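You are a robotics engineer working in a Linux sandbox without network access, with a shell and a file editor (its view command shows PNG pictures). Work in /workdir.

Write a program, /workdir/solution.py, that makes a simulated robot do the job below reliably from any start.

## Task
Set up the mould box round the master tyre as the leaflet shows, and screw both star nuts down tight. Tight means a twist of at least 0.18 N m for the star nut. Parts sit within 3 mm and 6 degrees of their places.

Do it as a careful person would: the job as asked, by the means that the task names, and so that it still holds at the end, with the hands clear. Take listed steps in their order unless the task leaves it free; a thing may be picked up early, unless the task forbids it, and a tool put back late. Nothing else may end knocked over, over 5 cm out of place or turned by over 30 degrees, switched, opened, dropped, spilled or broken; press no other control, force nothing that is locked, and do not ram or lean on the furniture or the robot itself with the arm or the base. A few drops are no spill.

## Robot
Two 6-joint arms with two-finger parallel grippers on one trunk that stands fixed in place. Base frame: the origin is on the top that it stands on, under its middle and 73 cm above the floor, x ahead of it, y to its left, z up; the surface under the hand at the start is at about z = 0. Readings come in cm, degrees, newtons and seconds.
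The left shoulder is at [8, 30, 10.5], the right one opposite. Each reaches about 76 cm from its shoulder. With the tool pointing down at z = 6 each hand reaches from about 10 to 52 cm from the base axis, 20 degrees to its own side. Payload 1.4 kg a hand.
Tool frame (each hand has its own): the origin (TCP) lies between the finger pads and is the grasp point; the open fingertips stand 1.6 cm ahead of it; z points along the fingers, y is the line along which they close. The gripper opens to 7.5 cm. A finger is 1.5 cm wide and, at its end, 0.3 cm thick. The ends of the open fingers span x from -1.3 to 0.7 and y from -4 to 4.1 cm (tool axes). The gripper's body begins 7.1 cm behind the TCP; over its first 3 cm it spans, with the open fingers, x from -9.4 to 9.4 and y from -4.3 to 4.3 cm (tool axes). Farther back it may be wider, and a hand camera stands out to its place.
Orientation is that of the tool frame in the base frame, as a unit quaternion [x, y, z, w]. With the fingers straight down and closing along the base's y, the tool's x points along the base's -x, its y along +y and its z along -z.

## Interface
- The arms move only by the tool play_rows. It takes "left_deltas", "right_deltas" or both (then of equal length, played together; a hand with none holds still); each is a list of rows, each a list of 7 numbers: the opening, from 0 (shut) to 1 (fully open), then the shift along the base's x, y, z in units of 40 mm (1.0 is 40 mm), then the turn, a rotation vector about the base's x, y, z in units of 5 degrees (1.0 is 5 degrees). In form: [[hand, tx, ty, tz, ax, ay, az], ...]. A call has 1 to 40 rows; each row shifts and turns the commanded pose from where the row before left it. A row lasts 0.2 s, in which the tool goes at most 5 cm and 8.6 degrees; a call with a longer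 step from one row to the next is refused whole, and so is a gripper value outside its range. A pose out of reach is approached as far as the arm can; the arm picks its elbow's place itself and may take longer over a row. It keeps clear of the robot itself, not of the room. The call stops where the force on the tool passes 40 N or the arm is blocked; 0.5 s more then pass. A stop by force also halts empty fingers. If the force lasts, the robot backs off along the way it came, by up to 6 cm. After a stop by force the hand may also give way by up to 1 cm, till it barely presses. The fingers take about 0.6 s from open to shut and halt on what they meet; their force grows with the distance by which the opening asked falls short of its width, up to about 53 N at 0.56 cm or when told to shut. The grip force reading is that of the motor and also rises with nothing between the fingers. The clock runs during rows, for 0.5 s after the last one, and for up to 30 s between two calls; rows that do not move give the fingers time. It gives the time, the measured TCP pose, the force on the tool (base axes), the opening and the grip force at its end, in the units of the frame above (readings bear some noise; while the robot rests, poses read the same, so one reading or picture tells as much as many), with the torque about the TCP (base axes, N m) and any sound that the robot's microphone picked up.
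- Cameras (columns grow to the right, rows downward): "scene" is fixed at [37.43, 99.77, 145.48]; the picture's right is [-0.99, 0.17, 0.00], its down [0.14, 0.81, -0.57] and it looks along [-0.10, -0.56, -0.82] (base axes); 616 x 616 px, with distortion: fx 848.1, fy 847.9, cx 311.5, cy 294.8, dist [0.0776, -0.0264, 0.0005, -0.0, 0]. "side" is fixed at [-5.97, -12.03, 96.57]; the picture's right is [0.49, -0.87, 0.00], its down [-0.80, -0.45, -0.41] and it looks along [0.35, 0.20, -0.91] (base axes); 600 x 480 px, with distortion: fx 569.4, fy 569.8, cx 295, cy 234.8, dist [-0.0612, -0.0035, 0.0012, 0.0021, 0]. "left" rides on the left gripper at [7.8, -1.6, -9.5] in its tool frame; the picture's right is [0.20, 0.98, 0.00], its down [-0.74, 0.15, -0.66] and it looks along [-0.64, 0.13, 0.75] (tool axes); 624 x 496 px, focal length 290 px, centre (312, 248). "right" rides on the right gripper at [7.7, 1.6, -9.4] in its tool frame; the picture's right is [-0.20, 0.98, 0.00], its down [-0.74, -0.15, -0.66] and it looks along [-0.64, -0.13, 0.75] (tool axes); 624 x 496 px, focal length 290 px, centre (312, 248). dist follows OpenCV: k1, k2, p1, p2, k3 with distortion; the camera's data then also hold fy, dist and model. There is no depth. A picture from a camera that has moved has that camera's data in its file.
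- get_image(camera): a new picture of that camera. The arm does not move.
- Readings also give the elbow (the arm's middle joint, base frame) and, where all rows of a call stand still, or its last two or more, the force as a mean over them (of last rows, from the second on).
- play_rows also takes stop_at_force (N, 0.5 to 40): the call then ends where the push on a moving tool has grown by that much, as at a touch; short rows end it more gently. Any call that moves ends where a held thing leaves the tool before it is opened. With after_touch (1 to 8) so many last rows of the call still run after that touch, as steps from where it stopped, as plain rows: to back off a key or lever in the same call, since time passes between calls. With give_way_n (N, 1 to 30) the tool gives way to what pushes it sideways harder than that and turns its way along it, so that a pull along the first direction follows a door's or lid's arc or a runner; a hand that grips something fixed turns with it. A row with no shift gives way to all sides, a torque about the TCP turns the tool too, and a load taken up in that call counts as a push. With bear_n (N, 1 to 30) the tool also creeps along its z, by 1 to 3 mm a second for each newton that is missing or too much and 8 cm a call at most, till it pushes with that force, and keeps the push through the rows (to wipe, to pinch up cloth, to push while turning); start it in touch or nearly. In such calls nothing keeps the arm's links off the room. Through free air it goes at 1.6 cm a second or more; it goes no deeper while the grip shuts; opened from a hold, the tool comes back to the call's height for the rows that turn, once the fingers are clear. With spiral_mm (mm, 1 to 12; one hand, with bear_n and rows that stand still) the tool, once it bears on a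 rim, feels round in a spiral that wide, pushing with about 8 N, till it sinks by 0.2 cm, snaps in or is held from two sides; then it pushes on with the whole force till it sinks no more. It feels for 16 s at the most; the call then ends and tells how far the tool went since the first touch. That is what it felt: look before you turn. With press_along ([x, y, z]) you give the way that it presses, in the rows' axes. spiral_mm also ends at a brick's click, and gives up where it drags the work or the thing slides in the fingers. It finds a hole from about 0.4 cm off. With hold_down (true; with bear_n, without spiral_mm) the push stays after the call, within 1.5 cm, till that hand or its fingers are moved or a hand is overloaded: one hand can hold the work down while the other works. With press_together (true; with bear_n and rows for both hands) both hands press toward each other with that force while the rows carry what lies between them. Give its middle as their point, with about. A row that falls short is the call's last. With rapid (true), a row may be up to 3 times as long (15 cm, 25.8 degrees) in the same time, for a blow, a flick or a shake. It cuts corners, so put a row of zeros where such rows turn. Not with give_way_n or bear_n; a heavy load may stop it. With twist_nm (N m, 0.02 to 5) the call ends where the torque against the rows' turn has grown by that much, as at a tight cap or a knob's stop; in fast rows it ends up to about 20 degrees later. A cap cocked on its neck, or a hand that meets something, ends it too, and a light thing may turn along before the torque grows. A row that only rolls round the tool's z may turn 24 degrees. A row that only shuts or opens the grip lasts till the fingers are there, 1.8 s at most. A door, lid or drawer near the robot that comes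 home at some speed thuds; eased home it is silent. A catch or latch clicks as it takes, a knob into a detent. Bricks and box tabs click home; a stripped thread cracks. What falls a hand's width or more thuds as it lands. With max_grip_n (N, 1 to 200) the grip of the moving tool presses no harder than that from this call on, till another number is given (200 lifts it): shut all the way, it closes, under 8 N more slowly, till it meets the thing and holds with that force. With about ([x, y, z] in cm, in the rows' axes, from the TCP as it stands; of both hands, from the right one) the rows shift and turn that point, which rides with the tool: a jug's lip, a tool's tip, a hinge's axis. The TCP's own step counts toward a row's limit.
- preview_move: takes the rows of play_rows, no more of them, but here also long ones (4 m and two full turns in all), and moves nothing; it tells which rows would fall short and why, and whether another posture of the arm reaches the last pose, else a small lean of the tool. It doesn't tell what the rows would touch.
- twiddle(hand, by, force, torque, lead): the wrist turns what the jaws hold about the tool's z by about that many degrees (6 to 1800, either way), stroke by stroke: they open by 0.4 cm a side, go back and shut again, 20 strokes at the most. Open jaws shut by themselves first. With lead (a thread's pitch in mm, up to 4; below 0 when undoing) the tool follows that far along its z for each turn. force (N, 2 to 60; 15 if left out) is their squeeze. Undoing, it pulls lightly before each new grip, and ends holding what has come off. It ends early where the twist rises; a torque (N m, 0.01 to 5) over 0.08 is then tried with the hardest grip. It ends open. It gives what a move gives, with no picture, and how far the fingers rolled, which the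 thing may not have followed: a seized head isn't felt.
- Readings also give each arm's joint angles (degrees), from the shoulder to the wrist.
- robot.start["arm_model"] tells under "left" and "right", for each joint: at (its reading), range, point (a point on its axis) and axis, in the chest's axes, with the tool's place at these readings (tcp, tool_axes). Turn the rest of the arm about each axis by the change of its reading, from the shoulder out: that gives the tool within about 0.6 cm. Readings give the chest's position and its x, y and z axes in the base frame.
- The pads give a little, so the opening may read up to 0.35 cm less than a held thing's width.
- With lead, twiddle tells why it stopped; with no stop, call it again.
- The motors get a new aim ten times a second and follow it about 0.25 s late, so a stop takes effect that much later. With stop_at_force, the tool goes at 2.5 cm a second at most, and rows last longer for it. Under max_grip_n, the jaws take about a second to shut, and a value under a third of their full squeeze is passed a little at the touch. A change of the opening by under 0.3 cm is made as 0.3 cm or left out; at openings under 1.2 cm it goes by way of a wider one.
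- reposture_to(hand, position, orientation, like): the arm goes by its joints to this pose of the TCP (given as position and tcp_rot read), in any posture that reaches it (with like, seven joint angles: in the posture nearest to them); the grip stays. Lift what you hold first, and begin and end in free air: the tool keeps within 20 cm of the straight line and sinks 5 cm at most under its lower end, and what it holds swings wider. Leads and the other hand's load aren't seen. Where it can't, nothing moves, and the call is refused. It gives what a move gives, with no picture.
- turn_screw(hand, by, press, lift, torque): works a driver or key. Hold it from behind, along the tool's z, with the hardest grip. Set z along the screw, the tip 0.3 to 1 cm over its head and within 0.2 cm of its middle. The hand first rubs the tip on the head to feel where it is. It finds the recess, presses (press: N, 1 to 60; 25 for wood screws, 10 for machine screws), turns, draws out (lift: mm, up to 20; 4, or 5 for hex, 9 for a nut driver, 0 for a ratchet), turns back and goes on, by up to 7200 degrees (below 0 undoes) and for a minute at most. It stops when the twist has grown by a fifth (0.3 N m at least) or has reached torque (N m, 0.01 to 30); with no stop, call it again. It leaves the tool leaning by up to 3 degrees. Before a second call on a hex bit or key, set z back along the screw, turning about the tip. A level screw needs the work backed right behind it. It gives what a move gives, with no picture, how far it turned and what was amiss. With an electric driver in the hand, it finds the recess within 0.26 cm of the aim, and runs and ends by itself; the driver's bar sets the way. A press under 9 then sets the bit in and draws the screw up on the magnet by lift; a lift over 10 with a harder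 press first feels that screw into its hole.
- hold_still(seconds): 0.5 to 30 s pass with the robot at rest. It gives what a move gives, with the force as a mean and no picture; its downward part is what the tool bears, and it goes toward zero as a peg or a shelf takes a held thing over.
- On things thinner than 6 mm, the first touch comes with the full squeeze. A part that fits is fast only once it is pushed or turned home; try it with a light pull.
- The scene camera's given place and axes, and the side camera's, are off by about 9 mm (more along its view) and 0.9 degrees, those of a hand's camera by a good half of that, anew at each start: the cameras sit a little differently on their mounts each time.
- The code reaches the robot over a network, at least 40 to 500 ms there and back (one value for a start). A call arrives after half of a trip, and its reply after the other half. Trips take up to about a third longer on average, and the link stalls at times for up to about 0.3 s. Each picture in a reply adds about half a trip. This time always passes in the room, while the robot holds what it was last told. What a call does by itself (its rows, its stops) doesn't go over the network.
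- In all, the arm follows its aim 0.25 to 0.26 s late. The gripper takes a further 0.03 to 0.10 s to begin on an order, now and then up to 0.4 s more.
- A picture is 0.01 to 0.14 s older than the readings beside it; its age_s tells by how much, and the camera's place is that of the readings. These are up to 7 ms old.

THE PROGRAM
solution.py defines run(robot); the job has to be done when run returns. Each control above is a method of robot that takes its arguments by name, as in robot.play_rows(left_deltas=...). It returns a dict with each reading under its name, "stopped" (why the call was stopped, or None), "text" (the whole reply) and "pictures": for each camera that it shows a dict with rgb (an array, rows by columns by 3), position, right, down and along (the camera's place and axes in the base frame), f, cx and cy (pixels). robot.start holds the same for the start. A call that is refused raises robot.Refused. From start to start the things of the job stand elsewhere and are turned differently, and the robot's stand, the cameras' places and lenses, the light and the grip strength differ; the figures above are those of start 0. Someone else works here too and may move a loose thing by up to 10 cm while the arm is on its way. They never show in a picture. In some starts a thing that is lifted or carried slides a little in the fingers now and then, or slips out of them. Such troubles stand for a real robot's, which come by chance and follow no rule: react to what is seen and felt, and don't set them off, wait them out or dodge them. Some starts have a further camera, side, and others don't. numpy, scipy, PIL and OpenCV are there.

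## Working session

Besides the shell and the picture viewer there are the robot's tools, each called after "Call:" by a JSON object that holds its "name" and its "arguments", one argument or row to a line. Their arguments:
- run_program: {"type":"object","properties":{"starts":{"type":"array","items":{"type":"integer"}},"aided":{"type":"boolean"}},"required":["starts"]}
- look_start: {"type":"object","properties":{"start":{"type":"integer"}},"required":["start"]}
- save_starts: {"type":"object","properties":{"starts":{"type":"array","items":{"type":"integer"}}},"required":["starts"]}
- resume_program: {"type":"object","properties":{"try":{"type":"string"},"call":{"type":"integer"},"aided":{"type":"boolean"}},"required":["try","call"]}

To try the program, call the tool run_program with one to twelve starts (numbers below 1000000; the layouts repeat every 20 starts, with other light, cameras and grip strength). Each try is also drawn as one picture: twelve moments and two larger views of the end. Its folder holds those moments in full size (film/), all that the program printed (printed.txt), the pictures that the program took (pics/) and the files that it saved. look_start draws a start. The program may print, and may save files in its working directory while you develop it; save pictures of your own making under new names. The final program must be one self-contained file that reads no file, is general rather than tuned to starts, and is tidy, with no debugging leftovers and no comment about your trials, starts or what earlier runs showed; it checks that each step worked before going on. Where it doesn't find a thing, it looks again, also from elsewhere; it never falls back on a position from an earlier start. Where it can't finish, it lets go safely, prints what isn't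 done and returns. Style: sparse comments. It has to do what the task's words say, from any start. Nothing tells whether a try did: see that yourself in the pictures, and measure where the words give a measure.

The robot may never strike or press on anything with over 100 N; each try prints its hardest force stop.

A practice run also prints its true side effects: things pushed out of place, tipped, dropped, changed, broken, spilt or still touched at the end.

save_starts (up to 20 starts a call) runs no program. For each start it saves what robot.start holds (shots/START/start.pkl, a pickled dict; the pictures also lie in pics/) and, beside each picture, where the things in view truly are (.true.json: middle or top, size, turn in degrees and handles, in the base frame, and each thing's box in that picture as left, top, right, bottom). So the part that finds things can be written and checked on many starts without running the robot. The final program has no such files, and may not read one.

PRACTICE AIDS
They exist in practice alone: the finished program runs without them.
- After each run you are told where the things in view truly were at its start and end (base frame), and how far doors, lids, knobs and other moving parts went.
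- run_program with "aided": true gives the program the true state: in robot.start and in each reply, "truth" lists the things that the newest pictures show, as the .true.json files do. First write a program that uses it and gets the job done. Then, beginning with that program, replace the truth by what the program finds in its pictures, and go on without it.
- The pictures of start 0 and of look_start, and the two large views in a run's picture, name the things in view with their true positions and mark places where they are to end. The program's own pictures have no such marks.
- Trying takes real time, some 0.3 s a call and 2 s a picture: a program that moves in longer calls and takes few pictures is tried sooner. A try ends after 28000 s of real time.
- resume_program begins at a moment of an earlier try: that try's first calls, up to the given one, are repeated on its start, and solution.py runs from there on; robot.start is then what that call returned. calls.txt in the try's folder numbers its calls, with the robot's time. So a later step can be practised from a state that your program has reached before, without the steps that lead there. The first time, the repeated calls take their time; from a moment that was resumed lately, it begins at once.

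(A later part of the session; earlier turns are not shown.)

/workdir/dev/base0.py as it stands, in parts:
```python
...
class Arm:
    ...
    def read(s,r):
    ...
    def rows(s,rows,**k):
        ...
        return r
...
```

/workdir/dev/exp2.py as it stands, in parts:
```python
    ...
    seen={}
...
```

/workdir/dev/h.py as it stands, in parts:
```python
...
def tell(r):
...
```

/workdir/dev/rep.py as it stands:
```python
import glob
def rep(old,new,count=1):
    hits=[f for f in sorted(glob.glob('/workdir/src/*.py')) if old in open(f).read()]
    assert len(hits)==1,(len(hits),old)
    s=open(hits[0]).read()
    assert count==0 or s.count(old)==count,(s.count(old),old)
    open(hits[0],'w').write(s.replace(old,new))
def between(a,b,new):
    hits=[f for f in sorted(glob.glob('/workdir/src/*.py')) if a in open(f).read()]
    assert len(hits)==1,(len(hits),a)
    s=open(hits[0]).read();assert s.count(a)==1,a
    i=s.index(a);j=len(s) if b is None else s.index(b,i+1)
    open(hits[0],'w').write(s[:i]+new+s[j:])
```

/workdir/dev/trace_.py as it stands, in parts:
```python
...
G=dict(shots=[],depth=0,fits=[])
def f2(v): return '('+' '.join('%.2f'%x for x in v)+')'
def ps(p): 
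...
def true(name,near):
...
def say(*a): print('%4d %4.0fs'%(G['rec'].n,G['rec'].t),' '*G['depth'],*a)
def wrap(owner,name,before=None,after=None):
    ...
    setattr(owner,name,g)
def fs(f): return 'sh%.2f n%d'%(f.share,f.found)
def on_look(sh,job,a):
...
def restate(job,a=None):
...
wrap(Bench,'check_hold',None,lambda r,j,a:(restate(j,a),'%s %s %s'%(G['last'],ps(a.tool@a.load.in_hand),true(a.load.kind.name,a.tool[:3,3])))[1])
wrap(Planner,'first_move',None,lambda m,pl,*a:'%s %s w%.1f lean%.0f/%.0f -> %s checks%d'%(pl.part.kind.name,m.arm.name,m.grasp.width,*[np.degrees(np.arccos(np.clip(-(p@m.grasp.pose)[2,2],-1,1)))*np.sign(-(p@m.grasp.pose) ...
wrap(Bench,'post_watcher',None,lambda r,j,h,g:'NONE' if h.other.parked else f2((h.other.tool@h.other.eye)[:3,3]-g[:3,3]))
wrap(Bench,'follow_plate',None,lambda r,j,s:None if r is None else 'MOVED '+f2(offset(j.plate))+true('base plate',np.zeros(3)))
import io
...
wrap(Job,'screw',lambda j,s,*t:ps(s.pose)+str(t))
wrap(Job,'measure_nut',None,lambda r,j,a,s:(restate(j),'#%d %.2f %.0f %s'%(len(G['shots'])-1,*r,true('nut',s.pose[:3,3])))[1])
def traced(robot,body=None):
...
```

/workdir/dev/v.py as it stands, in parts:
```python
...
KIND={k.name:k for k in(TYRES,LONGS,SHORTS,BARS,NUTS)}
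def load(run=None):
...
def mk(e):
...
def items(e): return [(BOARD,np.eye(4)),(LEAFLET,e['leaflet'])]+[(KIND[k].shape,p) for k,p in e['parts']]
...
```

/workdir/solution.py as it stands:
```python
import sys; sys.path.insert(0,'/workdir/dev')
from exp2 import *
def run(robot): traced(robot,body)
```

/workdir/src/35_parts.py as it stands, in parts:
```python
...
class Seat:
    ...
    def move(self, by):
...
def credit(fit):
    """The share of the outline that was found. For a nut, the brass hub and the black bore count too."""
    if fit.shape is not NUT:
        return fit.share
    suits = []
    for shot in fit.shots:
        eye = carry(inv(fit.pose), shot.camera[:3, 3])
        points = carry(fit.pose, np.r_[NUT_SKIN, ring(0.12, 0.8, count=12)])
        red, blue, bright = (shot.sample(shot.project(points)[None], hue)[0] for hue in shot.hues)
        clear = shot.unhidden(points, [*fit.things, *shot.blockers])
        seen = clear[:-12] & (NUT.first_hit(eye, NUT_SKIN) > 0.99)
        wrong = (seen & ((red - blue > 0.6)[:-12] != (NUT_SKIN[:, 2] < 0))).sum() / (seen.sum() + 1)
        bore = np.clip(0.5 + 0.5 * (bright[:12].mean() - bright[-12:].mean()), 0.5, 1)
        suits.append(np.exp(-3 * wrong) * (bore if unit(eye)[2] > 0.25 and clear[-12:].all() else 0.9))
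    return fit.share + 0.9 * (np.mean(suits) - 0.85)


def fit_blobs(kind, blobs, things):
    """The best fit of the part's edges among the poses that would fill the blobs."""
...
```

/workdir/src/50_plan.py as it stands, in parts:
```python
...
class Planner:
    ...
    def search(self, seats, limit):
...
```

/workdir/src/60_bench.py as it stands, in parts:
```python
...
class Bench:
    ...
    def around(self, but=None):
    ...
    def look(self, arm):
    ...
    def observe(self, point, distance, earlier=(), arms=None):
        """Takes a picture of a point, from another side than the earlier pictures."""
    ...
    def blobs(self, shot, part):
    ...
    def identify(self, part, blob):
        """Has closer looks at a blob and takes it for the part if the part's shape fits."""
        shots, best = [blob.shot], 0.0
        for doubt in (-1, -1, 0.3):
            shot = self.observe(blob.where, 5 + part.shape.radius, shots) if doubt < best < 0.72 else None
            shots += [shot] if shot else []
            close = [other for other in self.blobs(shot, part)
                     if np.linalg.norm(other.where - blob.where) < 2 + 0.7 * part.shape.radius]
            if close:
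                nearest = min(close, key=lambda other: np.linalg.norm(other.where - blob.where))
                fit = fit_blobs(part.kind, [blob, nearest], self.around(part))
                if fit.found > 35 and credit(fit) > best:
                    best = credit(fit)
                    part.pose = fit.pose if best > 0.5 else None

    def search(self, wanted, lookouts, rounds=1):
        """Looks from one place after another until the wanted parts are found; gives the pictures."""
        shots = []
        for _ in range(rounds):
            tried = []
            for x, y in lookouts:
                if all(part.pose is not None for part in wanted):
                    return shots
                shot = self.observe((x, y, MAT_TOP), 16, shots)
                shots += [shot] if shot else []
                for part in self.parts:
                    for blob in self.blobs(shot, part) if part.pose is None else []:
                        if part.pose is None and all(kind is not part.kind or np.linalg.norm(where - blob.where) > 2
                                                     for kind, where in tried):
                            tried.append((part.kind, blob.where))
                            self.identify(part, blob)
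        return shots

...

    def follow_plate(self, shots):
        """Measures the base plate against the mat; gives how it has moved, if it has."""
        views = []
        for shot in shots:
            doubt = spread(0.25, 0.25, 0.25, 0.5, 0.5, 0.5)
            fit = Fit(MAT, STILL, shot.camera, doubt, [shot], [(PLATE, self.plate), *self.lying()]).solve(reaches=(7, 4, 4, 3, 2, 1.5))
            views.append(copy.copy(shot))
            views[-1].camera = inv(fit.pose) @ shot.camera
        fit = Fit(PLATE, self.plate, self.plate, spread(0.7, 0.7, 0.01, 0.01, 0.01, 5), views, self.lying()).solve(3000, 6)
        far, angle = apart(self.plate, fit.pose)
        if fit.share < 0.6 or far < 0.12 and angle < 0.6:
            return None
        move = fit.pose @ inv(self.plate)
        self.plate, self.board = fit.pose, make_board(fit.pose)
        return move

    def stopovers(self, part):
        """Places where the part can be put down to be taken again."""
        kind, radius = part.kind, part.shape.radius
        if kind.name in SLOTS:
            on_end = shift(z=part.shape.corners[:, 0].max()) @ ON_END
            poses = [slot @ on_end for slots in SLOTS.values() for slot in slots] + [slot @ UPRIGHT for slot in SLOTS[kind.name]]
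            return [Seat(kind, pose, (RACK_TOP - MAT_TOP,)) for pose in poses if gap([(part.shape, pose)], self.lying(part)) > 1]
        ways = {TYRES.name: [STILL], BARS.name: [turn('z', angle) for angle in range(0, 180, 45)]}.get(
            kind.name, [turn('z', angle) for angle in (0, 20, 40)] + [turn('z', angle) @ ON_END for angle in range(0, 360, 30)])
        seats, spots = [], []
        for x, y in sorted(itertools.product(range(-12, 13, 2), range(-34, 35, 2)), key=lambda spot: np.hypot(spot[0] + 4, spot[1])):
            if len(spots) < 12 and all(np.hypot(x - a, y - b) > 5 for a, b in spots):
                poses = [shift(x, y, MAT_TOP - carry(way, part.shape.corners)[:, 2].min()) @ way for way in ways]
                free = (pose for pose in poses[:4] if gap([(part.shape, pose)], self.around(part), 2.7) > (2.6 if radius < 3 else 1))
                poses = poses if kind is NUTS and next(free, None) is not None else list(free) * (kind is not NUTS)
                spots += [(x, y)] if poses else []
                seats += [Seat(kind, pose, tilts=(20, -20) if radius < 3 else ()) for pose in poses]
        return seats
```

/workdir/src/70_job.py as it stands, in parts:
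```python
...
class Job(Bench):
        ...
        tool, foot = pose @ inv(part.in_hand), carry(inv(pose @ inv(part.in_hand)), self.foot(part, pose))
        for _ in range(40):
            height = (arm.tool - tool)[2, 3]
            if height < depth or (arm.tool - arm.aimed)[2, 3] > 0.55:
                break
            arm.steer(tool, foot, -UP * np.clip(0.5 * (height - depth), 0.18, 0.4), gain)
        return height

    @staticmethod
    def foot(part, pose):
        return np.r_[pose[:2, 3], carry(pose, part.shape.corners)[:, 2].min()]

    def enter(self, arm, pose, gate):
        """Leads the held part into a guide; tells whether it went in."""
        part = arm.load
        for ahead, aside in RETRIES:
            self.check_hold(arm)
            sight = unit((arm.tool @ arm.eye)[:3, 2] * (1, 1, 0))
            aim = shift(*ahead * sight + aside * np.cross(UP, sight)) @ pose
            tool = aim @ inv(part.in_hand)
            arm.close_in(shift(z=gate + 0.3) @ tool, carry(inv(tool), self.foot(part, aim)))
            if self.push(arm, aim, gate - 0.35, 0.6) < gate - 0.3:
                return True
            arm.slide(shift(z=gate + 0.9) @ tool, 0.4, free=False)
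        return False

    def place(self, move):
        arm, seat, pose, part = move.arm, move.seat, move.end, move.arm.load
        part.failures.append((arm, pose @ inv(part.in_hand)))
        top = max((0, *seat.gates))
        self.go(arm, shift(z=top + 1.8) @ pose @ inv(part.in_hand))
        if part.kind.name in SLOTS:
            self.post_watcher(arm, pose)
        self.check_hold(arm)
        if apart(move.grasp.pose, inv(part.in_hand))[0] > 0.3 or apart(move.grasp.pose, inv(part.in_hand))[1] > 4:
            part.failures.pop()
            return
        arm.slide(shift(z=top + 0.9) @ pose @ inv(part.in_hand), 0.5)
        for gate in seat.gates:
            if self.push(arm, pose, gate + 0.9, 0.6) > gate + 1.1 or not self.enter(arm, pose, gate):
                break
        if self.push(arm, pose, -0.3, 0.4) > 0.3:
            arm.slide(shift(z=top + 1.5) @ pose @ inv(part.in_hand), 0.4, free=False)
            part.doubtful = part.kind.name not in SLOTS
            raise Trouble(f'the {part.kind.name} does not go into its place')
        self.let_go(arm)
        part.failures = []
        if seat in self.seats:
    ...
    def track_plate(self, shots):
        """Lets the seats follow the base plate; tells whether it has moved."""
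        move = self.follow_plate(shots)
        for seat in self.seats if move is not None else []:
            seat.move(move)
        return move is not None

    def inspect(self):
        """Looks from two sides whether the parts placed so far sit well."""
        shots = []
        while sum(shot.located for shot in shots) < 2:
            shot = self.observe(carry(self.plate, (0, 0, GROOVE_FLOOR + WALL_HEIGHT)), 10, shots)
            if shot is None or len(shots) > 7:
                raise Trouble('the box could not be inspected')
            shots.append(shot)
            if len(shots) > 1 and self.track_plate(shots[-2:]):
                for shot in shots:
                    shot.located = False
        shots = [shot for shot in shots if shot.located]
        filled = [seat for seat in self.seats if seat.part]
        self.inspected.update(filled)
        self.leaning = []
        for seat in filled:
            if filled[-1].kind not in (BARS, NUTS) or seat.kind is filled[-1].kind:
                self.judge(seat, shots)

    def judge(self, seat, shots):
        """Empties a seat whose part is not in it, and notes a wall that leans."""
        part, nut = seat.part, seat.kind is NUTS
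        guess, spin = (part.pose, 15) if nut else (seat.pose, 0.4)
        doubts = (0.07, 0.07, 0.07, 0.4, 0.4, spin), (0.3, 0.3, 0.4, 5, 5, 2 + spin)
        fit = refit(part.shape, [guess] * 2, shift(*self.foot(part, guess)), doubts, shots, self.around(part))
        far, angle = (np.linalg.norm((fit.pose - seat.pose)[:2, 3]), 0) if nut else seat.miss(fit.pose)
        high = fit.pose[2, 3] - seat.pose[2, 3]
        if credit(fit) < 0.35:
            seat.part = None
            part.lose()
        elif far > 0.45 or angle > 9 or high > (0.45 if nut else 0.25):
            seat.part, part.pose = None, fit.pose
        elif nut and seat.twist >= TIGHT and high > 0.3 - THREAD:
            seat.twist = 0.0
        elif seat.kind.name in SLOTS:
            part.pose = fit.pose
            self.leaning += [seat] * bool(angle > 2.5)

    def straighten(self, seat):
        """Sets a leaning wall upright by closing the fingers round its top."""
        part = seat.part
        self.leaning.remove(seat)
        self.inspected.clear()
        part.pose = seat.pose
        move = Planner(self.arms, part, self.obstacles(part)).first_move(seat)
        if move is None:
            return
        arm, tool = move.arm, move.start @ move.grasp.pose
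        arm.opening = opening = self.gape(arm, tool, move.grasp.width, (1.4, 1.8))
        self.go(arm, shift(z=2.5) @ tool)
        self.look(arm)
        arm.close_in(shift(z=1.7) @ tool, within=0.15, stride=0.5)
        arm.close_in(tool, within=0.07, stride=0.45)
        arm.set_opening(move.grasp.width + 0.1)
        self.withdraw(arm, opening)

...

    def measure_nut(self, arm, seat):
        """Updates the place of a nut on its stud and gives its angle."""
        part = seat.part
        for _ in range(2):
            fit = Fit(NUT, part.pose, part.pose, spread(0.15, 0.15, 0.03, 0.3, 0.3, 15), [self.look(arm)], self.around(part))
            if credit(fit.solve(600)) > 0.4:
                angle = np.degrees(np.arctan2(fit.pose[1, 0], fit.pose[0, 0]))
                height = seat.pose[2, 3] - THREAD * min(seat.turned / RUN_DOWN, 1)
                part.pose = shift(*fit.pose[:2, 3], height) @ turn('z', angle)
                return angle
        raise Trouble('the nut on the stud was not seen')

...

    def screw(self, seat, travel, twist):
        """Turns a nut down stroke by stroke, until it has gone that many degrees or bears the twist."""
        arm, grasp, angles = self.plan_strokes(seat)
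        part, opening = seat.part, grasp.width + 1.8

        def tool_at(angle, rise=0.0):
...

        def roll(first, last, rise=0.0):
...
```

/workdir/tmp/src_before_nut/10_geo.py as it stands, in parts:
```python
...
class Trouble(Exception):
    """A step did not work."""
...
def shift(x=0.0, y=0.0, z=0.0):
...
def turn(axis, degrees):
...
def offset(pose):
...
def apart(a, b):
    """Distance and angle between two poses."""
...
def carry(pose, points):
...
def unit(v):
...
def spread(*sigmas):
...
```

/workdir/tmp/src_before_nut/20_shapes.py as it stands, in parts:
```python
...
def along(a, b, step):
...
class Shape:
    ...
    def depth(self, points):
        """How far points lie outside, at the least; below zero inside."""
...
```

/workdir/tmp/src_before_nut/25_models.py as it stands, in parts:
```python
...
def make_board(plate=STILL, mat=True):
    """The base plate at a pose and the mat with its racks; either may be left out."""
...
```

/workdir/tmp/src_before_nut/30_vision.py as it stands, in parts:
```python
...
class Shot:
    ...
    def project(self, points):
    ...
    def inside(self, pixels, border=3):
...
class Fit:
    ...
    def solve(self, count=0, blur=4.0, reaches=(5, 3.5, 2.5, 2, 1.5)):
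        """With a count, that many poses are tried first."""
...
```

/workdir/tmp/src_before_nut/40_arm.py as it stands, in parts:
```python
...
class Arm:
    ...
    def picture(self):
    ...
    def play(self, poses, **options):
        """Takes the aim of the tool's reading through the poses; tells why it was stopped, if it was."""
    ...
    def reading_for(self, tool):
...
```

```bash
cd /workdir/dev; cat > /tmp/e.py <<'EOF'
from rep import *
rep("""    suits = []
    for shot in fit.shots:
""","""    suits, hollow = [], all(shape.depth(carry(inv(pose), fit.pose[None, :3, 3]))[0] > 0.5 for shape, pose in fit.things)
    for shot in fit.shots:
""")
rep("(bore if unit(eye)[2] > 0.25 and clear[-12:].all() else 0.9)","(bore if hollow and 0.25 < unit(eye)[2] < 0.95 and clear[-12:].all() else 0.9)")
between('        shots, best = [blob.shot], 0.0','    def search(self, wanted','''        shots, best = [blob.shot], 0.0
        while best < 0.72 and len(shots) < (4 if best > 0.3 else 3):
            shot = self.observe(blob.where, 5 + part.shape.radius, shots)
            if shot is None:
                break
            shots.append(shot)
            close = min(self.blobs(shot, part), key=lambda other: np.linalg.norm(other.where - blob.where), default=None)
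            if close and np.linalg.norm(close.where - blob.where) < 2 + 0.7 * part.shape.radius:
                fit, blob = fit_blobs(part.kind, [blob, close], self.around(part)), close
                if fit.found > 35 and credit(fit) > best:
                    best = credit(fit)
                    part.pose = fit.pose if best > 0.5 else None

''')
between('    def follow_plate','        views = []','''    def measure_plate(self, shots):
        """The pose of the base plate against the mat; the known one where the pictures don't tell."""
''')
between("        far, angle = apart(self.plate, fit.pose)","    def stopovers","""        return fit.pose if fit.share > 0.6 else self.plate

""")
between("        move = self.follow_plate(shots)","    def inspect","""        plate = self.measure_plate(shots)
        far, angle = apart(self.plate, plate)
        if far < 0.12 and angle < 0.6:
            return False
        for seat in self.seats:
            seat.move(plate @ inv(self.plate))
        self.plate, self.board = plate, make_board(plate)
        return True

""")
between("        elif far > 0.45 or angle > 9","    def straighten","""        elif far > (0.45 if seat.turned < 360 else 2) or angle > 9 or high > (0.45 if nut else 0.25):
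            seat.part, part.pose = None, fit.pose
        elif nut:
            self.note_nut(seat, fit.pose)
            if seat.twist >= TIGHT and high > 0.3 - THREAD:
                seat.twist = 0.0
                raise Trouble('a nut has stuck above the bar')
        elif seat.kind.name in SLOTS:
            part.pose = fit.pose
            self.leaning += [seat] * bool(angle > 2.5)

""")
between("    def measure_nut","    def screw",'''    @staticmethod
    def note_nut(seat, pose):
        """Takes over a nut's place and gives its angle; its height follows from the turns."""
        angle = np.degrees(np.arctan2(pose[1, 0], pose[0, 0]))
        seat.part.pose = shift(*pose[:2, 3], seat.pose[2, 3] - THREAD * min(seat.turned / RUN_DOWN, 1)) @ turn('z', angle)
        return angle

    def measure_nut(self, arm, seat):
        part = seat.part
        for _ in range(2):
            fit = Fit(NUT, part.pose, part.pose, spread(0.15, 0.15, 0.03, 0.3, 0.3, 15), [self.look(arm)], self.around(part))
            if credit(fit.solve(600)) > 0.4:
                return self.note_nut(seat, fit.pose)
        raise Trouble('the nut on the stud was not seen')

    def tighten(self, arm, tool_at, angle, last, twist):
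        """Turns on in small steps, pressing the box to the mat, until the wrist bears the twist or the box turns along."""
        strained, high = 0, 0
        while angle > last:
            angle = max(last, angle - (3 if arm.torque[2] > 0.15 else 6))
            stopped = arm.play([arm.reading_for(tool_at(angle, -1.3))], twist_nm=twist + 0.25)
            high = high + 1 if arm.torque[2] > twist else 0
            if high > 1 or arm.torque[2] > twist + 0.1 or stopped:
                return arm.torque[2] > 0.8 * twist
            strained += arm.torque[2] > SNUG + 0.05
            if strained > 4:
                strained = 0
                if apart(self.plate, self.measure_plate([arm.picture()]))[1] > 5:
                    return True
        return False

''')
EOF
PYTHONPATH=. python /tmp/e.py; cat > n12.py <<'EOF'
from v import *
for run in ('025_start5','025_start7','025_start13','025_start6','025_start11'):
    D=load(run);rows={}
    for no,e in enumerate(D['shots']):
        it=[(KIND[k].shape,p) for k,p in e['parts']]
        for n,(sh,p) in enumerate(it):
            if sh is NUT and np.linalg.norm(p[:3,3]-e['camera'][:3,3])<19 and e['mat'] is not None:
                s=mk(e)
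                if not s.inside(s.project(p[:3,3]),30): continue
                held=np.linalg.norm(p[:3,3]-e['tool'][:3,3])<2 and e['width']<2.9
                cat='hand' if held else 'stud' if p[2,3]>7.9 else 'lying'
                if len(rows.setdefault(cat,[]))>22: continue
                f=Fit(NUT,p,p,spread(.1,.1,.1,1,1,12),[s],[(BOARD,STILL)]+it[:n]+it[n+1:]).solve(400)
                rows[cat].append('%d/%d'%(100*f.share,100*credit(f)))
    for k,v in rows.items(): print(run[4:],k,' '.join(v))
EOF
python n12.py
```

```text
start5 lying 63/76 76/89 84/98 87/100 79/93 85/99
start5 hand 84/88 74/87 77/91 89/102 86/99 91/105
start5 stud 78/83 78/82 78/83 79/83 71/76 75/79 70/75 66/71 65/70 68/73 62/66 73/77 72/76 62/67 65/70 71/76 73/78 64/69 62/67 60/65 67/72 69/73 70/65
start7 lying 50/63 55/69 85/98 65/78 57/71 87/92 0/4 69/82 58/50 92/106 90/104
start7 hand 87/71 87/71 87/71 88/71 87/71 72/86 68/82 72/85
start7 stud 82/86 76/80 58/63 65/70 63/68 63/68 71/75 75/80 71/75 65/69 68/72 65/69 65/70 66/71 66/71 69/74 63/68 69/74 69/74 70/74 71/75 71/75 69/73
start13 lying 82/96 76/90 82/96 85/98 86/100 53/66 57/70 82/96 82/95
start13 hand 71/84 66/80 73/87 82/96 80/94 82/95
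start13 stud 71/75 74/79 80/85 83/87 81/86 80/84 81/85 79/84 80/84 78/82 72/77 70/74 65/70 68/72 65/70 64/68 68/72 66/71 67/71 65/70 68/72 73/78 67/71
start6 lying 83/97 84/98 84/98 84/97 80/10 73/5
start6 hand 75/89 80/93 79/93 77/90 77/90 84/18 77/18 73/15
start6 stud 76/81 69/73 65/69 68/72 66/71 65/69 63/68 66/71 65/69 63/68 62/66 30/-26 30/-27
start11 lying 33/37 24/28 32/37 11/-25 32/-2 83/97 34/2 84/98 28/-3 58/63 56/52
start11 hand 82/95 79/92 75/89 35/23 32/36 29/34 25/30 33/38 35/39 30/35 33/38 31/27 38/35 28/32 32/28 29/34 31/27 38/43 32/37 37/41 44/49 33/37 49/53
```

```bash
cd /workdir/dev; python - <<'EOF'
s=open('trace_.py').read()
s=s.replace("def fs(f): return 'sh%.2f n%d'%(f.share,f.found)","def fs(f): return 'sh%.2f n%d'%(f.share,f.found)+(' c%.2f'%credit(f) if f.shape is NUT else '')")
s=s.replace("lambda m,pl,*a:'%s %s w","lambda m,pl,*a:'NONE' if m is None else '%s %s w")
s=s.replace("wrap(Bench,'follow_plate',None,lambda r,j,s:None if r is None else","wrap(Job,'track_plate',None,lambda r,j,s:None if not r else")
s=s.replace("wrap(Job,'measure_nut',None,lambda r,j,a,s:(restate(j),'#%d %.2f %.0f %s'%(len(G['shots'])-1,*r,true('nut',s.pose[:3,3])))[1])",
"""wrap(Job,'measure_nut',None,lambda r,j,a,s:(restate(j),'#%d turned%.0f tz%.2f %s %s'%(len(G['shots'])-1,s.turned,G['rec'].log[-4][2].get(a.name+'_wrist_torque',[0]*3)[2],ps(s.part.pose),true('nut',s.pose[:3,3])))[1])
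wrap(Job,'put_back',lambda j,a:a.load.kind.name)
wrap(Bench,'measure_plate',None,lambda r,j,s:None if len(s)>1 else ('unseen' if r is j.plate else f2(offset(inv(j.plate)@r)))+true('base plate',np.zeros(3)))
_t=Job.tighten
def tighten(j,a,tool_at,angle,last,twist):
    n=len(G['rec'].log);r=_t(j,a,tool_at,angle,last,twist)
    say('tighten',r,'from %.0f'%angle,' '.join('%d'%(100*x[2][a.name+'_wrist_torque'][2]) for x in G['rec'].log[n:] if x[0]=='play_rows'),'Fz',a.force[2]);return r
Job.tighten=tighten
wrap(Job,'screw',None,lambda r,j,s,*t:'turned%.0f twist%.2f'%(s.turned,s.twist))""")
open('trace_.py','w').write(s)
EOF
cd /workdir; printf "import sys; sys.path.insert(0,'/workdir/dev')\nfrom trace_ import *\ndef run(robot): traced(robot)\n" > solution.py; python -c "
import sys; sys.path.insert(0,'/workdir/dev')
import trace_"; python -m pyflakes --version 2>&1 | head -1
```

```text
python3.13: No module named pyflakes
```

Call:
{"name": "run_program", "arguments": {
  "starts": [14,17,6,11],
  "aided": true
}}

```text
start 14: the program ran to its end; ended at 1184 s after 786 calls; force stops 0; side effects: none; picture: runs/027_start14/film.png
truly, at the start (base frame, cm): master tyre middle [47.3, 36.9, 1.8], turned 89.0 degrees; long mould wall middle [38.7, 27.3, 3.3], turned -90.0 degrees; short mould wall middle [38.7, -25.2, 3.3], turned -90.0 degrees; long mould wall middle [45.2, 27.3, 3.3], turned -90.0 degrees; short mould wall middle [45.2, -25.2, 3.3], turned -90.0 degrees; pouring bar middle [41.2, -13.2, 3.1], turned 0.0 degrees; star nut middle [24.5, -28.9, 1.7], turned 127.0 degrees; star nut middle [53.1, -25.2, 1.0], turned 78.0 degrees; mould base plate middle [36.2, 5.3, 4.9], turned -90.0 degrees; mould project board middle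 [36.2, 5.3, 1.4], turned -90.0 degrees; yellow resin bottle middle [67.7, -37.7, 6.3], turned -98.0 degrees; teal resin bottle middle [64.7, -47.2, 6.3], turned -118.0 degrees; mould leaflet middle [62.8, 5.7, 13.3], turned -89.0 degrees; silicone tub middle [64.7, 54.3, 5.0], turned -76.0 degrees
truly, at the end (base frame, cm): master tyre middle [36.6, 4.8, 4.1], turned -141.0 degrees; long mould wall middle [40.3, 4.4, 4.3], turned -97.0 degrees; short mould wall middle [37.2, 10.1, 4.3], turned 173.0 degrees; long mould wall middle [33.0, 5.3, 4.3], turned -97.0 degrees; short mould wall middle [36.1, -0.4, 4.3], turned 173.0 degrees; pouring bar middle [36.7, 4.7, 8.0], turned 83.0 degrees; star nut middle [37.5, 12.0, 8.3], turned -137.0 degrees; star nut middle [35.8, -2.3, 8.3], turned 74.0 degrees; mould base plate middle [36.6, 4.8, 4.9], turned -97.0 degrees; mould project board middle [36.2, 5.3, 1.4], turned -90.0 degrees

start 17: the program ran to its end; ended at 1218 s after 782 calls; force stops 0; side effects: none; picture: runs/027_start17/film.png
truly, at the start (base frame, cm): master tyre middle [27.2, 21.6, 1.8], turned -134.0 degrees; long mould wall middle [33.7, 27.3, 3.3], turned -90.0 degrees; short mould wall middle [33.7, -25.2, 3.3], turned -90.0 degrees; long mould wall middle [40.2, 27.3, 3.3], turned -90.0 degrees; short mould wall middle [40.2, -25.2, 3.3], turned -90.0 degrees; pouring bar middle [29.1, -12.0, 2.9], turned 172.0 degrees; star nut middle [51.5, -18.7, 0.8], turned -3.0 degrees; star nut middle [21.0, -24.2, 1.7], turned -109.0 degrees; yellow resin bottle middle [62.7, -37.7, 6.3], turned -98.0 degrees; teal resin bottle middle [59.7, -47.2, 6.3], turned -118.0 degrees; mould project board middle [31.2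, 5.3, 1.4], turned -90.0 degrees; mould base plate middle [31.2, 5.3, 4.9], turned -90.0 degrees; mould leaflet middle [57.4, 6.7, 13.3], turned -89.0 degrees; silicone tub middle [59.7, 54.3, 5.0], turned -76.0 degrees
truly, at the end (base frame, cm): master tyre middle [31.6, 5.1, 4.1], turned 72.0 degrees; long mould wall middle [35.3, 4.8, 4.3], turned 87.0 degrees; short mould wall middle [31.9, 10.4, 4.3], turned 177.0 degrees; long mould wall middle [27.9, 5.3, 4.3], turned 87.0 degrees; short mould wall middle [31.3, -0.2, 4.3], turned 177.0 degrees; pouring bar middle [31.7, 5.0, 8.0], turned -93.0 degrees; star nut middle [31.2, -2.1, 8.3], turned 34.0 degrees; star nut middle [32.0, 12.3, 8.3], turned -133.0 degrees; teal resin bottle middle [59.7, -47.2, 6.3], turned -118.0 degrees; mould base plate middle [31.6, 5.1, 4.9], turned -93.0 degrees; mould project board middle [31.2, 5.3, 1.4], turned -90.0 degrees; yellow resin bottle middle [62.7, -37.7, 6.3], turned -98.0 degrees

start 6: the program ran to its end; ended at 1418 s after 989 calls; force stops 0; side effects: none; picture: runs/027_start6/film.png
truly, at the start (base frame, cm): master tyre middle [23.0, 18.6, 1.8], turned 74.0 degrees; long mould wall middle [38.7, 37.3, 3.3], turned -90.0 degrees; short mould wall middle [38.7, -15.2, 3.3], turned -90.0 degrees; long mould wall middle [45.2, 37.3, 3.3], turned -90.0 degrees; short mould wall middle [45.2, -15.2, 3.3], turned -90.0 degrees; pouring bar middle [31.8, -2.5, 2.8], turned 171.0 degrees; star nut middle [47.4, -24.4, 1.2], turned 175.0 degrees; star nut middle [24.8, -24.4, 0.8], turned 41.0 degrees; mould base plate middle [36.2, 15.3, 4.9], turned -90.0 degrees; mould project board middle [36.2, 15.3, 1.4], turned -90.0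 degrees; mould leaflet middle [62.8, 15.6, 13.3], turned -89.0 degrees; teal resin bottle middle [64.7, -37.2, 6.3], turned -118.0 degrees; yellow resin bottle middle [67.7, -27.7, 6.3], turned -98.0 degrees; silicone tub middle [64.7, 64.3, 5.0], turned -76.0 degrees
truly, at the end (base frame, cm): master tyre middle [34.0, 14.5, 4.1], turned -169.0 degrees; long mould wall middle [37.6, 13.6, 4.3], turned 75.0 degrees; short mould wall middle [35.3, 19.6, 4.3], turned -15.0 degrees; long mould wall middle [30.4, 15.5, 4.3], turned -105.0 degrees; short mould wall middle [32.6, 9.4, 4.3], turned 165.0 degrees; pouring bar middle [34.1, 14.6, 8.0], turned 75.0 degrees; star nut middle [32.1, 7.6, 8.3], turned -82.0 degrees; star nut middle [35.9, 21.5, 8.3], turned 96.0 degrees; mould base plate middle [34.0, 14.5, 4.9], turned -105.0 degrees; mould project board middle [36.2, 15.3, 1.4], turned -90.0 degrees; teal resin bottle middle [64.7, -37.2, 6.3], turned -118.0 degrees; yellow resin bottle middle [67.7, -27.7, 6.3], turned -98.0 degrees

start 11: the program ran to its end; ended at 1351 s after 956 calls; force stops 0; side effects: none; picture: runs/027_start11/film.png
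truly, at the start (base frame, cm): master tyre middle [26.2, 27.9, 1.8], turned -143.0 degrees; long mould wall middle [38.7, 27.3, 3.3], turned -90.0 degrees; short mould wall middle [38.7, -25.2, 3.3], turned -90.0 degrees; long mould wall middle [45.2, 27.3, 3.3], turned -90.0 degrees; short mould wall middle [45.2, -25.2, 3.3], turned -90.0 degrees; pouring bar middle [38.7, -8.4, 2.6], turned -9.0 degrees; star nut middle [49.6, -23.8, 1.7], turned 65.0 degrees; star nut middle [44.5, -31.6, 1.7], turned 102.0 degrees; mould base plate middle [36.2, 5.3, 4.9], turned -90.0 degrees; mould project board middle [36.2, 5.3, 1.4], turned -90.0 degrees; yellow resin bottle middle [67.7, -37.7, 6.3], turned -98.0 degrees; teal resin bottle middle [64.7, -47.2, 6.3], turned -118.0 degrees; mould leaflet middle [62.3, 6.9, 13.3], turned -90.0 degrees; silicone tub middle [64.7, 54.3, 5.0], turned -76.0 degrees
truly, at the end (base frame, cm): master tyre middle [36.3, 4.9, 4.1], turned 3.0 degrees; long mould wall middle [40.0, 4.5, 4.3], turned -96.0 degrees; short mould wall middle [36.9, 10.2, 4.3], turned 174.0 degrees; long mould wall middle [32.7, 5.3, 4.3], turned -96.0 degrees; short mould wall middle [35.8, -0.4, 4.3], turned 174.0 degrees; pouring bar middle [36.4, 4.9, 8.0], turned -96.0 degrees; star nut middle [35.6, -2.3, 8.3], turned 111.0 degrees; star nut middle [37.0, 12.1, 8.3], turned -136.0 degrees; mould base plate middle [36.3, 4.9, 4.9], turned -96.0 degrees; mould project board middle [36.2, 5.3, 1.4], turned -90.0 degrees; teal resin bottle middle [64.7, -47.2, 6.3], turned -118.0 degrees
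```

```bash
cd /workdir; for s in 14 17 6 11; do echo == $s; grep -E "Trouble|tighten|screw|measure_plate|track_plate|END|Not done|box is|put_back|plan_strokes|>>" runs/027_start$s/log.txt | cut -c1-210; done
```

```text
== 14
Trouble: the tyre does not go into its place
  67  118s  put_back tyre
 419  567s  screw (0.00 7.20 8.90) yaw0 tilt0.0(972.0, 0.25)
 419  567s   plan_strokes: left lean0 360..120 
 464  662s  screw: turned978 twist0.00 [134.3s]
 468  670s  screw (0.00 -7.20 8.90) yaw0 tilt0.0(3240.0, 0.25)
 468  670s   plan_strokes: right lean20 25..-125 
 596  901s   tighten False from -113 5 8 Fz 4.0
 625  929s   tighten False from -5 8 11 10 9 11 16 5 13 9 11 11 13 19 11 17 12 15 22 13 22 22 19 27 17 Fz 3.1
 632  938s   tighten True from -5 25 36 Fz 5.0
 637  943s  screw: turned2178 twist0.25 [424.7s]
 642  953s   track_plate: MOVED (0.05 -0.12 0.00 0.00 -0.00 -1.79)TRUE (0.00 -0.10 4.90) yaw-92 tilt0 
 646  961s  screw (0.28 7.08 8.90) yaw-2 tilt0.0(3240.0, 0.5)
 646  961s   plan_strokes: left lean0 360..120 
 721 1090s   measure_plate: (0.06 0.04 -0.00 0.00 0.00 -0.59)TRUE (0.10 -0.10 4.90) yaw-92 tilt0 
 721 1090s   tighten False from 202 28 19 16 28 15 25 20 28 34 20 34 32 26 26 32 19 30 25 27 27 19 24 19 23 23 25 31 Fz 3.8
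 744 1115s   tighten True from 302 27 22 24 27 28 25 30 28 27 28 37 28 38 34 28 64 Fz 3.7
 749 1120s  screw: turned2166 twist0.50 [285.8s]
 753 1125s   track_plate: MOVED (0.10 -0.08 -0.00 0.00 -0.00 -2.47)TRUE (0.10 -0.10 4.90) yaw-92 tilt0 
 758 1140s  screw (-0.21 -7.27 8.90) yaw-2 tilt0.0(3456.0, 0.5)
 758 1140s   plan_strokes: right lean20 30..-125 
 770 1153s   tighten True from -11 56 90 Fz 4.3
 775 1159s  screw: turned2188 twist0.50 [21.5s]
 780 1169s   track_plate: MOVED (0.46 -0.47 -0.00 0.00 -0.00 -6.76)TRUE (0.40 -0.50 4.90) yaw-97 tilt0 
The box is built and both nuts are tight.
 786 1184s  END real 1672s
== 17
Trouble: the nut is not where it was
 423  606s  screw (0.00 7.20 8.90) yaw0 tilt0.0(972.0, 0.25)
 423  606s   plan_strokes: left lean0 350..115 
 476  713s  screw: turned1105 twist0.00 [149.5s]
 480  719s  screw (0.00 -7.20 8.90) yaw0 tilt0.0(3240.0, 0.25)
 480  719s   plan_strokes: right lean0 80..-155 
   >> 549 stopped in row 4 (right hand): the torque grew by the amount asked
 570  914s   tighten False from -150 7 Fz 7.8
 612  954s   tighten True from 27 10 10 9 11 6 12 10 12 11 12 11 9 5 10 9 13 16 17 16 12 28 17 19 25 28 22 23 23 24 40 Fz 7.0
 617  960s  screw: turned2185 twist0.25 [355.6s]
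 624  977s   track_plate: MOVED (0.38 -0.25 -0.00 0.00 0.00 -2.24)TRUE (0.30 -0.30 4.90) yaw-92 tilt0 
 629  993s  screw (0.66 6.94 8.90) yaw-2 tilt0.0(3240.0, 0.5)
 629  993s   plan_strokes: left lean0 350..115 
   >> 671 stopped in row 20 (left hand): the torque grew by the amount asked
   >> 678 stopped in row 10 (left hand): the torque grew by the amount asked
 730 1143s   measure_plate: (0.06 0.03 -0.00 -0.00 0.00 -1.00)TRUE (0.40 -0.20 4.90) yaw-93 tilt0 
 731 1144s   tighten True from 322 28 25 17 14 21 18 17 21 19 17 17 21 22 18 20 18 18 19 19 23 21 22 16 25 23 20 20 21 20 20 26 26 32 27 27 31 27 27 34 24 31 37 81 Fz 8.4
 736 1150s  screw: turned2166 twist0.50 [279.5s]
 740 1154s   track_plate: MOVED (0.44 -0.22 -0.01 0.00 -0.00 -3.22)TRUE (0.40 -0.20 4.90) yaw-93 tilt0 
 745 1168s  screw (0.04 -7.41 8.89) yaw-3 tilt0.0(3456.0, 0.5)
 745 1168s   plan_strokes: right lean0 80..-155 
   >> 758 stopped in row 1 (right hand): the torque grew by the amount asked
 758 1183s   tighten False from 64 1 Fz -0.9
   >> 764 stopped in row 1 (right hand): the torque grew by the amount asked
 764 1189s   tighten False from 65 0 Fz 0.1
 770 1194s   tighten True from 66 67 Fz 8.5
 775 1200s  screw: turned2215 twist0.50 [42.2s]
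The box is built and both nuts are tight.
 782 1218s  END real 1665s
== 6
Trouble: the fingers missed the tyre
Trouble: the bar does not go into its place
 413  525s  put_back bar
Trouble: the bar does not sit in the fingers as it should
 451  584s  put_back bar
Trouble: the nut does not sit in the fingers as it should
 535  697s  put_back nut
 638  834s  screw (0.00 7.20 8.90) yaw0 tilt0.0(972.0, 0.25)
 638  834s   plan_strokes: left lean0 360..140 
 690  941s  screw: turned1083 twist0.00 [151.4s]
 694  949s  screw (0.00 -7.20 8.90) yaw0 tilt0.0(3240.0, 0.25)
 694  949s   plan_strokes: left lean10 -25..-230 
   >> 713 stopped in row 11 (left hand): the torque grew by the amount asked
   >> 762 stopped in row 7 (left hand): the torque grew by the amount asked
   >> 800 stopped in row 12 (left hand): the torque grew by the amount asked
 823 1169s   tighten False from -151 9 6 6 10 9 11 10 12 7 6 9 9 4 10 Fz 2.4
 838 1186s   tighten True from -47 7 12 10 12 7 13 19 24 27 28 Fz 4.0
 843 1192s  screw: turned2166 twist0.25 [333.3s]
 847 1197s  screw (0.00 7.20 8.90) yaw0 tilt0.0(3240.0, 0.5)
 847 1197s   plan_strokes: left lean0 360..140 
 933 1329s   tighten False from 268 18 20 14 24 15 20 17 15 16 20 19 19 18 24 14 23 22 13 20 26 18 27 18 25 22 30 22 24 27 22 23 27 32 30 21 30 23 30 Fz 9.3
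 946 1344s   tighten True from 321 37 27 22 26 28 76 Fz 2.9
 951 1350s  screw: turned2181 twist0.50 [280.6s]
 961 1376s   track_plate: MOVED (-2.15 -0.78 0.00 -0.00 0.00 -15.15)TRUE (-2.20 -0.80 4.90) yaw-105 tilt0 
 965 1384s  screw (-4.03 -7.73 8.90) yaw-15 tilt0.0(3456.0, 0.5)
 965 1384s   plan_strokes: left lean0 355..115 
 978 1399s   tighten True from 311 60 81 Fz 6.1
 983 1405s  screw: turned2176 twist0.50 [20.0s]
The box is built and both nuts are tight.
 989 1418s  END real 1842s
== 11
Trouble: the fingers missed the tyre
Trouble: the bar does not go into its place
 394  501s  put_back bar
   >> 432 stopped in row 1 (right hand): the held thing left the tool
Trouble: stopped in row 1 (right hand): the held thing left the tool; the commanded pose is now the measured one
Trouble: the bar does not go into its place
 475  608s  put_back bar
 613  771s  screw (0.00 7.20 8.90) yaw0 tilt0.0(972.0, 0.25)
 613  771s   plan_strokes: left lean10 345..135 
 663  875s  screw: turned1089 twist0.00 [146.0s]
 667  883s  screw (0.00 -7.20 8.90) yaw0 tilt0.0(3240.0, 0.25)
 667  883s   plan_strokes: right lean10 50..-140 
 788 1105s   tighten False from -43 12 12 9 9 10 13 13 9 12 13 14 11 2 10 16 10 21 Fz 4.6
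 799 1118s   tighten True from 40 18 17 25 27 28 Fz 4.7
 804 1124s  screw: turned2151 twist0.25 [320.4s]
 808 1129s   track_plate: MOVED (0.13 -0.13 -0.00 -0.00 -0.00 -1.72)TRUE (0.10 -0.10 4.90) yaw-92 tilt0 
 813 1140s  screw (0.34 7.06 8.90) yaw-2 tilt0.0(3240.0, 0.5)
 813 1140s   plan_strokes: left lean10 345..135 
   >> 854 stopped in row 9 (left hand): the torque grew by the amount asked
 868 1240s   tighten False from 148 16 21 17 18 9 Fz 4.7
 910 1278s   tighten True from 321 14 21 26 13 17 16 19 14 21 19 20 15 23 27 16 22 15 19 22 23 19 18 20 27 24 20 27 22 36 27 22 31 24 22 21 27 63 Fz 6.0
 915 1283s  screw: turned2175 twist0.50 [258.7s]
 919 1289s   track_plate: MOVED (-0.09 -0.20 -0.00 -0.00 -0.00 -3.28)TRUE (-0.10 -0.20 4.90) yaw-93 tilt0 
 924 1304s  screw (-0.51 -7.39 8.90) yaw-3 tilt0.0(3456.0, 0.5)
 924 1304s   plan_strokes: right lean10 50..-145 
 938 1316s   tighten True from 25 55 72 Fz 3.8
 943 1322s  screw: turned2161 twist0.50 [22.2s]
 947 1328s   track_plate: MOVED (0.16 -0.63 -0.00 -0.00 -0.00 -5.61)TRUE (0.10 -0.40 4.90) yaw-96 tilt0 
 950 1336s   track_plate: MOVED (0.16 -0.41 -0.01 -0.00 -0.00 -5.67)TRUE (0.10 -0.40 4.90) yaw-96 tilt0 
The box is built and both nuts are tight.
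 956 1351s  END real 1777s
```

```bash
cd /workdir; awk '$1>=880 && $1<=970' runs/027_start6/log.txt | cut -c1-200; cat > dev/calls.py <<'EOF'
from v import *
D=load(sys.argv[1]);a,b=int(sys.argv[2]),int(sys.argv[3]);h=sys.argv[4]
for i,(k,ar,r) in enumerate(D['log']):
    if a<=i+1<=b:
        rows=np.array(ar.get(h+'_deltas',[[0]*7]))
        print(i+1,k[:4],len(rows),'op%.1f'%(rows[0,0]*7.5),rows[:,1:].sum(0)*(4,4,4,5,5,5),r.get(h+'_position'),r.get(h+'_force'),r.get(h+'_wrist_torque'),r.get(h+'_gripper_width'),(r.get('stopped') or '')[:30])
EOF
cd dev; python calls.py 027_start6 930 953 left | cut -c1-170
```

```text
 885 1272s   measure_nut: #158 turned1805 tz0.16 (0.03 7.24 8.40) yaw-97 tilt0.0 TRUE (0.00 7.20 8.40) yaw111 tilt0 
 891 1287s   measure_nut: #159 turned1985 tz0.19 (0.05 7.25 8.35) yaw83 tilt0.0 TRUE (0.00 7.20 8.30) yaw-68 tilt0 
 933 1329s   tighten False from 268 18 20 14 24 15 20 17 15 16 20 19 19 18 24 14 23 22 13 20 26 18 27 18 25 22 30 22 24 27 22 23 27 32 30 21 30 23 30 Fz 9.3
 936 1331s   measure_nut: #160 turned2166 tz0.30 (0.04 7.25 8.30) yaw-99 tilt0.0 TRUE (0.00 7.20 8.30) yaw112 tilt0 
 946 1344s   tighten True from 321 37 27 22 26 28 76 Fz 2.9
 951 1350s  screw: turned2181 twist0.50 [280.6s]
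 951 1350s  inspect 
 953 1352s   look: #161 left False v0.90 sh0.63 n335 st0 
 955 1356s   look: #162 left False v0.90 sh0.58 n327 st0 
 958 1366s   look: #163 right False v0.91 sh0.59 n401 st0 
 961 1376s   look: #164 left False v0.90 sh0.32 n287 st0 
 961 1376s   track_plate: MOVED (-2.15 -0.78 0.00 -0.00 0.00 -15.15)TRUE (-2.20 -0.80 4.90) yaw-105 tilt0 
 965 1384s      nut #165,166 sh0.91 n198 c0.64/sh0.92 n198 c0.65  (-0.26 6.17 8.28) yaw-115 tilt0.1 TRUE (-0.30 6.20 8.30) yaw96 tilt0
 965 1384s      nut #165,166 sh0.81 n190 c0.66/sh0.82 n192 c0.67  (-4.03 -7.73 8.28) yaw-50 tilt0.1 TRUE (-4.00 -7.70 8.30) yaw-81 tilt0
 965 1384s  screw (-4.03 -7.73 8.90) yaw-15 tilt0.0(3456.0, 0.5)
 965 1384s   plan_strokes: left lean0 355..115 
 967 1390s   measure_nut: #167 turned2166 tz0.03 (-4.03 -7.74 8.30) yaw-51 tilt0.0 TRUE (-4.00 -7.70 8.30) yaw-81 tilt0 
930 play 1 op0.0 [-0.01 -0.02  0.   -0.02 -0.04 -3.  ] [36.67, 21.87, 9.56] [1.1, -1.3, 6.5] [0.01, 0.48, 0.21] 2.38 
931 play 1 op0.0 [-0.01 -0.02  0.   -0.02 -0.04 -3.  ] [36.64, 21.8, 9.56] [-0.9, -0.9, 5.7] [0.02, 0.47, 0.3] 2.38 
932 play 1 op0.0 [-0.01 -0.02  0.   -0.02 -0.04 -3.  ] [36.61, 21.85, 9.59] [3.4, -2.2, 7.6] [0.24, 0.74, 0.23] 2.38 
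933 play 1 op0.0 [-0.01 -0.01  0.   -0.01 -0.03 -2.02] [36.65, 21.88, 9.56] [5.7, -3.2, 9.3] [0.15, 0.78, 0.3] 2.38 
934 play 2 op0.0 [ 0.06  0.11  1.15 -0.41 -0.95  2.23] [36.64, 21.91, 9.63] [1.7, -1.1, 0.7] [0.3, 0.41, -0.03] 2.38 
935 play 1 op4.2 [0. 0. 0. 0. 0. 0.] [36.51, 22.02, 9.59] [-1.1, 0.1, -1.7] [-0.01, -0.04, -0.03] 4.25 
936 get_ 1 op0.0 [0 0 0 0 0 0] None None None None 
937 play 24 op4.2 [ -0.67   0.44   0.06   1.81   2.85 178.73] [35.78, 22.36, 9.67] [5.7, 0.7, 1.5] [0.04, 0.05, -0.08] 4.25 
938 play 1 op4.2 [ 0.14  0.02 -0.01  0.03  0.16 -0.09] [35.82, 22.41, 9.68] [-1.8, -0.9, -1.2] [0.0, 0.01, -0.05] 4.25 
939 play 1 op4.2 [ 0.11 -0.01 -0.02  0.02  0.16 -0.15] [35.93, 22.44, 9.65] [-4.4, 0.7, -1.3] [0.02, -0.02, -0.04] 4.25 
940 play 1 op0.0 [0. 0. 0. 0. 0. 0.] [36.01, 22.5, 9.68] [-0.3, -0.2, -0.1] [-0.09, -0.11, 0.05] 2.38 
941 play 1 op0.0 [-0.03  0.05 -1.28 -0.04 -0.03 -5.95] [36.0, 22.34, 9.59] [2.4, -1.8, 6.9] [0.67, 0.45, 0.37] 2.38 
942 play 1 op0.0 [ 0.02  0.01 -0.   -0.02 -0.02 -3.  ] [35.96, 22.23, 9.63] [6.7, -2.6, 9.2] [0.74, 0.7, 0.27] 2.38 
943 play 1 op0.0 [ 0.02  0.01 -0.   -0.02 -0.02 -3.  ] [35.94, 22.13, 9.62] [2.0, -4.3, 8.1] [0.67, 0.32, 0.22] 2.38 
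944 play 1 op0.0 [ 0.02  0.01 -0.   -0.02 -0.02 -3.  ] [35.89, 22.02, 9.59] [0.9, -3.8, 6.2] [0.7, 0.51, 0.26] 2.38 
945 play 1 op0.0 [ 0.02  0.01 -0.   -0.02 -0.02 -3.  ] [35.86, 21.84, 9.59] [-2.7, -3.1, 5.3] [0.7, 0.47, 0.29] 2.38 
946 play 1 op0.0 [ 0.02  0.01 -0.   -0.02 -0.02 -3.  ] [35.87, 21.82, 9.58] [-4.4, -2.4, 2.9] [0.56, 0.04, 0.76] 2.38 
947 play 2 op0.0 [-0.23 -0.66  1.24 -1.36  0.06  5.31] [35.78, 21.62, 9.68] [-3.9, -2.0, 0.3] [0.62, 0.05, -0.16] 2.38 
948 play 1 op4.2 [0. 0. 0. 0. 0. 0.] [35.86, 21.8, 9.65] [-0.9, -1.4, -0.8] [0.0, -0.04, -0.03] 4.17 
949 play 1 op4.2 [-0.01 -0.02  0.07  0.03 -0.11  0.03] [35.84, 21.8, 9.66] [-1.2, -0.1, 0.3] [-0.01, -0.02, 0.01] 4.17 
950 play 1 op4.2 [0. 0. 0. 0. 0. 0.] [35.85, 21.8, 9.66] [-1.3, -1.0, -0.4] [0.0, -0.01, 0.02] 4.17 
951 play 6 op4.2 [ 0.01  0.07  3.51  0.   -0.    0.  ] [35.88, 21.94, 12.95] [-0.4, -0.4, -1.6] [0.03, -0.03, -0.03] 4.17 
952 play 9 op7.5 [ -1.88  -6.02   3.51   3.15 -16.66 -49.9 ] [34.13, 15.88, 16.59] [0.8, 1.4, -1.7] [-0.08, -0.02, -0.01] 7.49 
953 get_ 1 op0.0 [0 0 0 0 0 0] None None None None 
```

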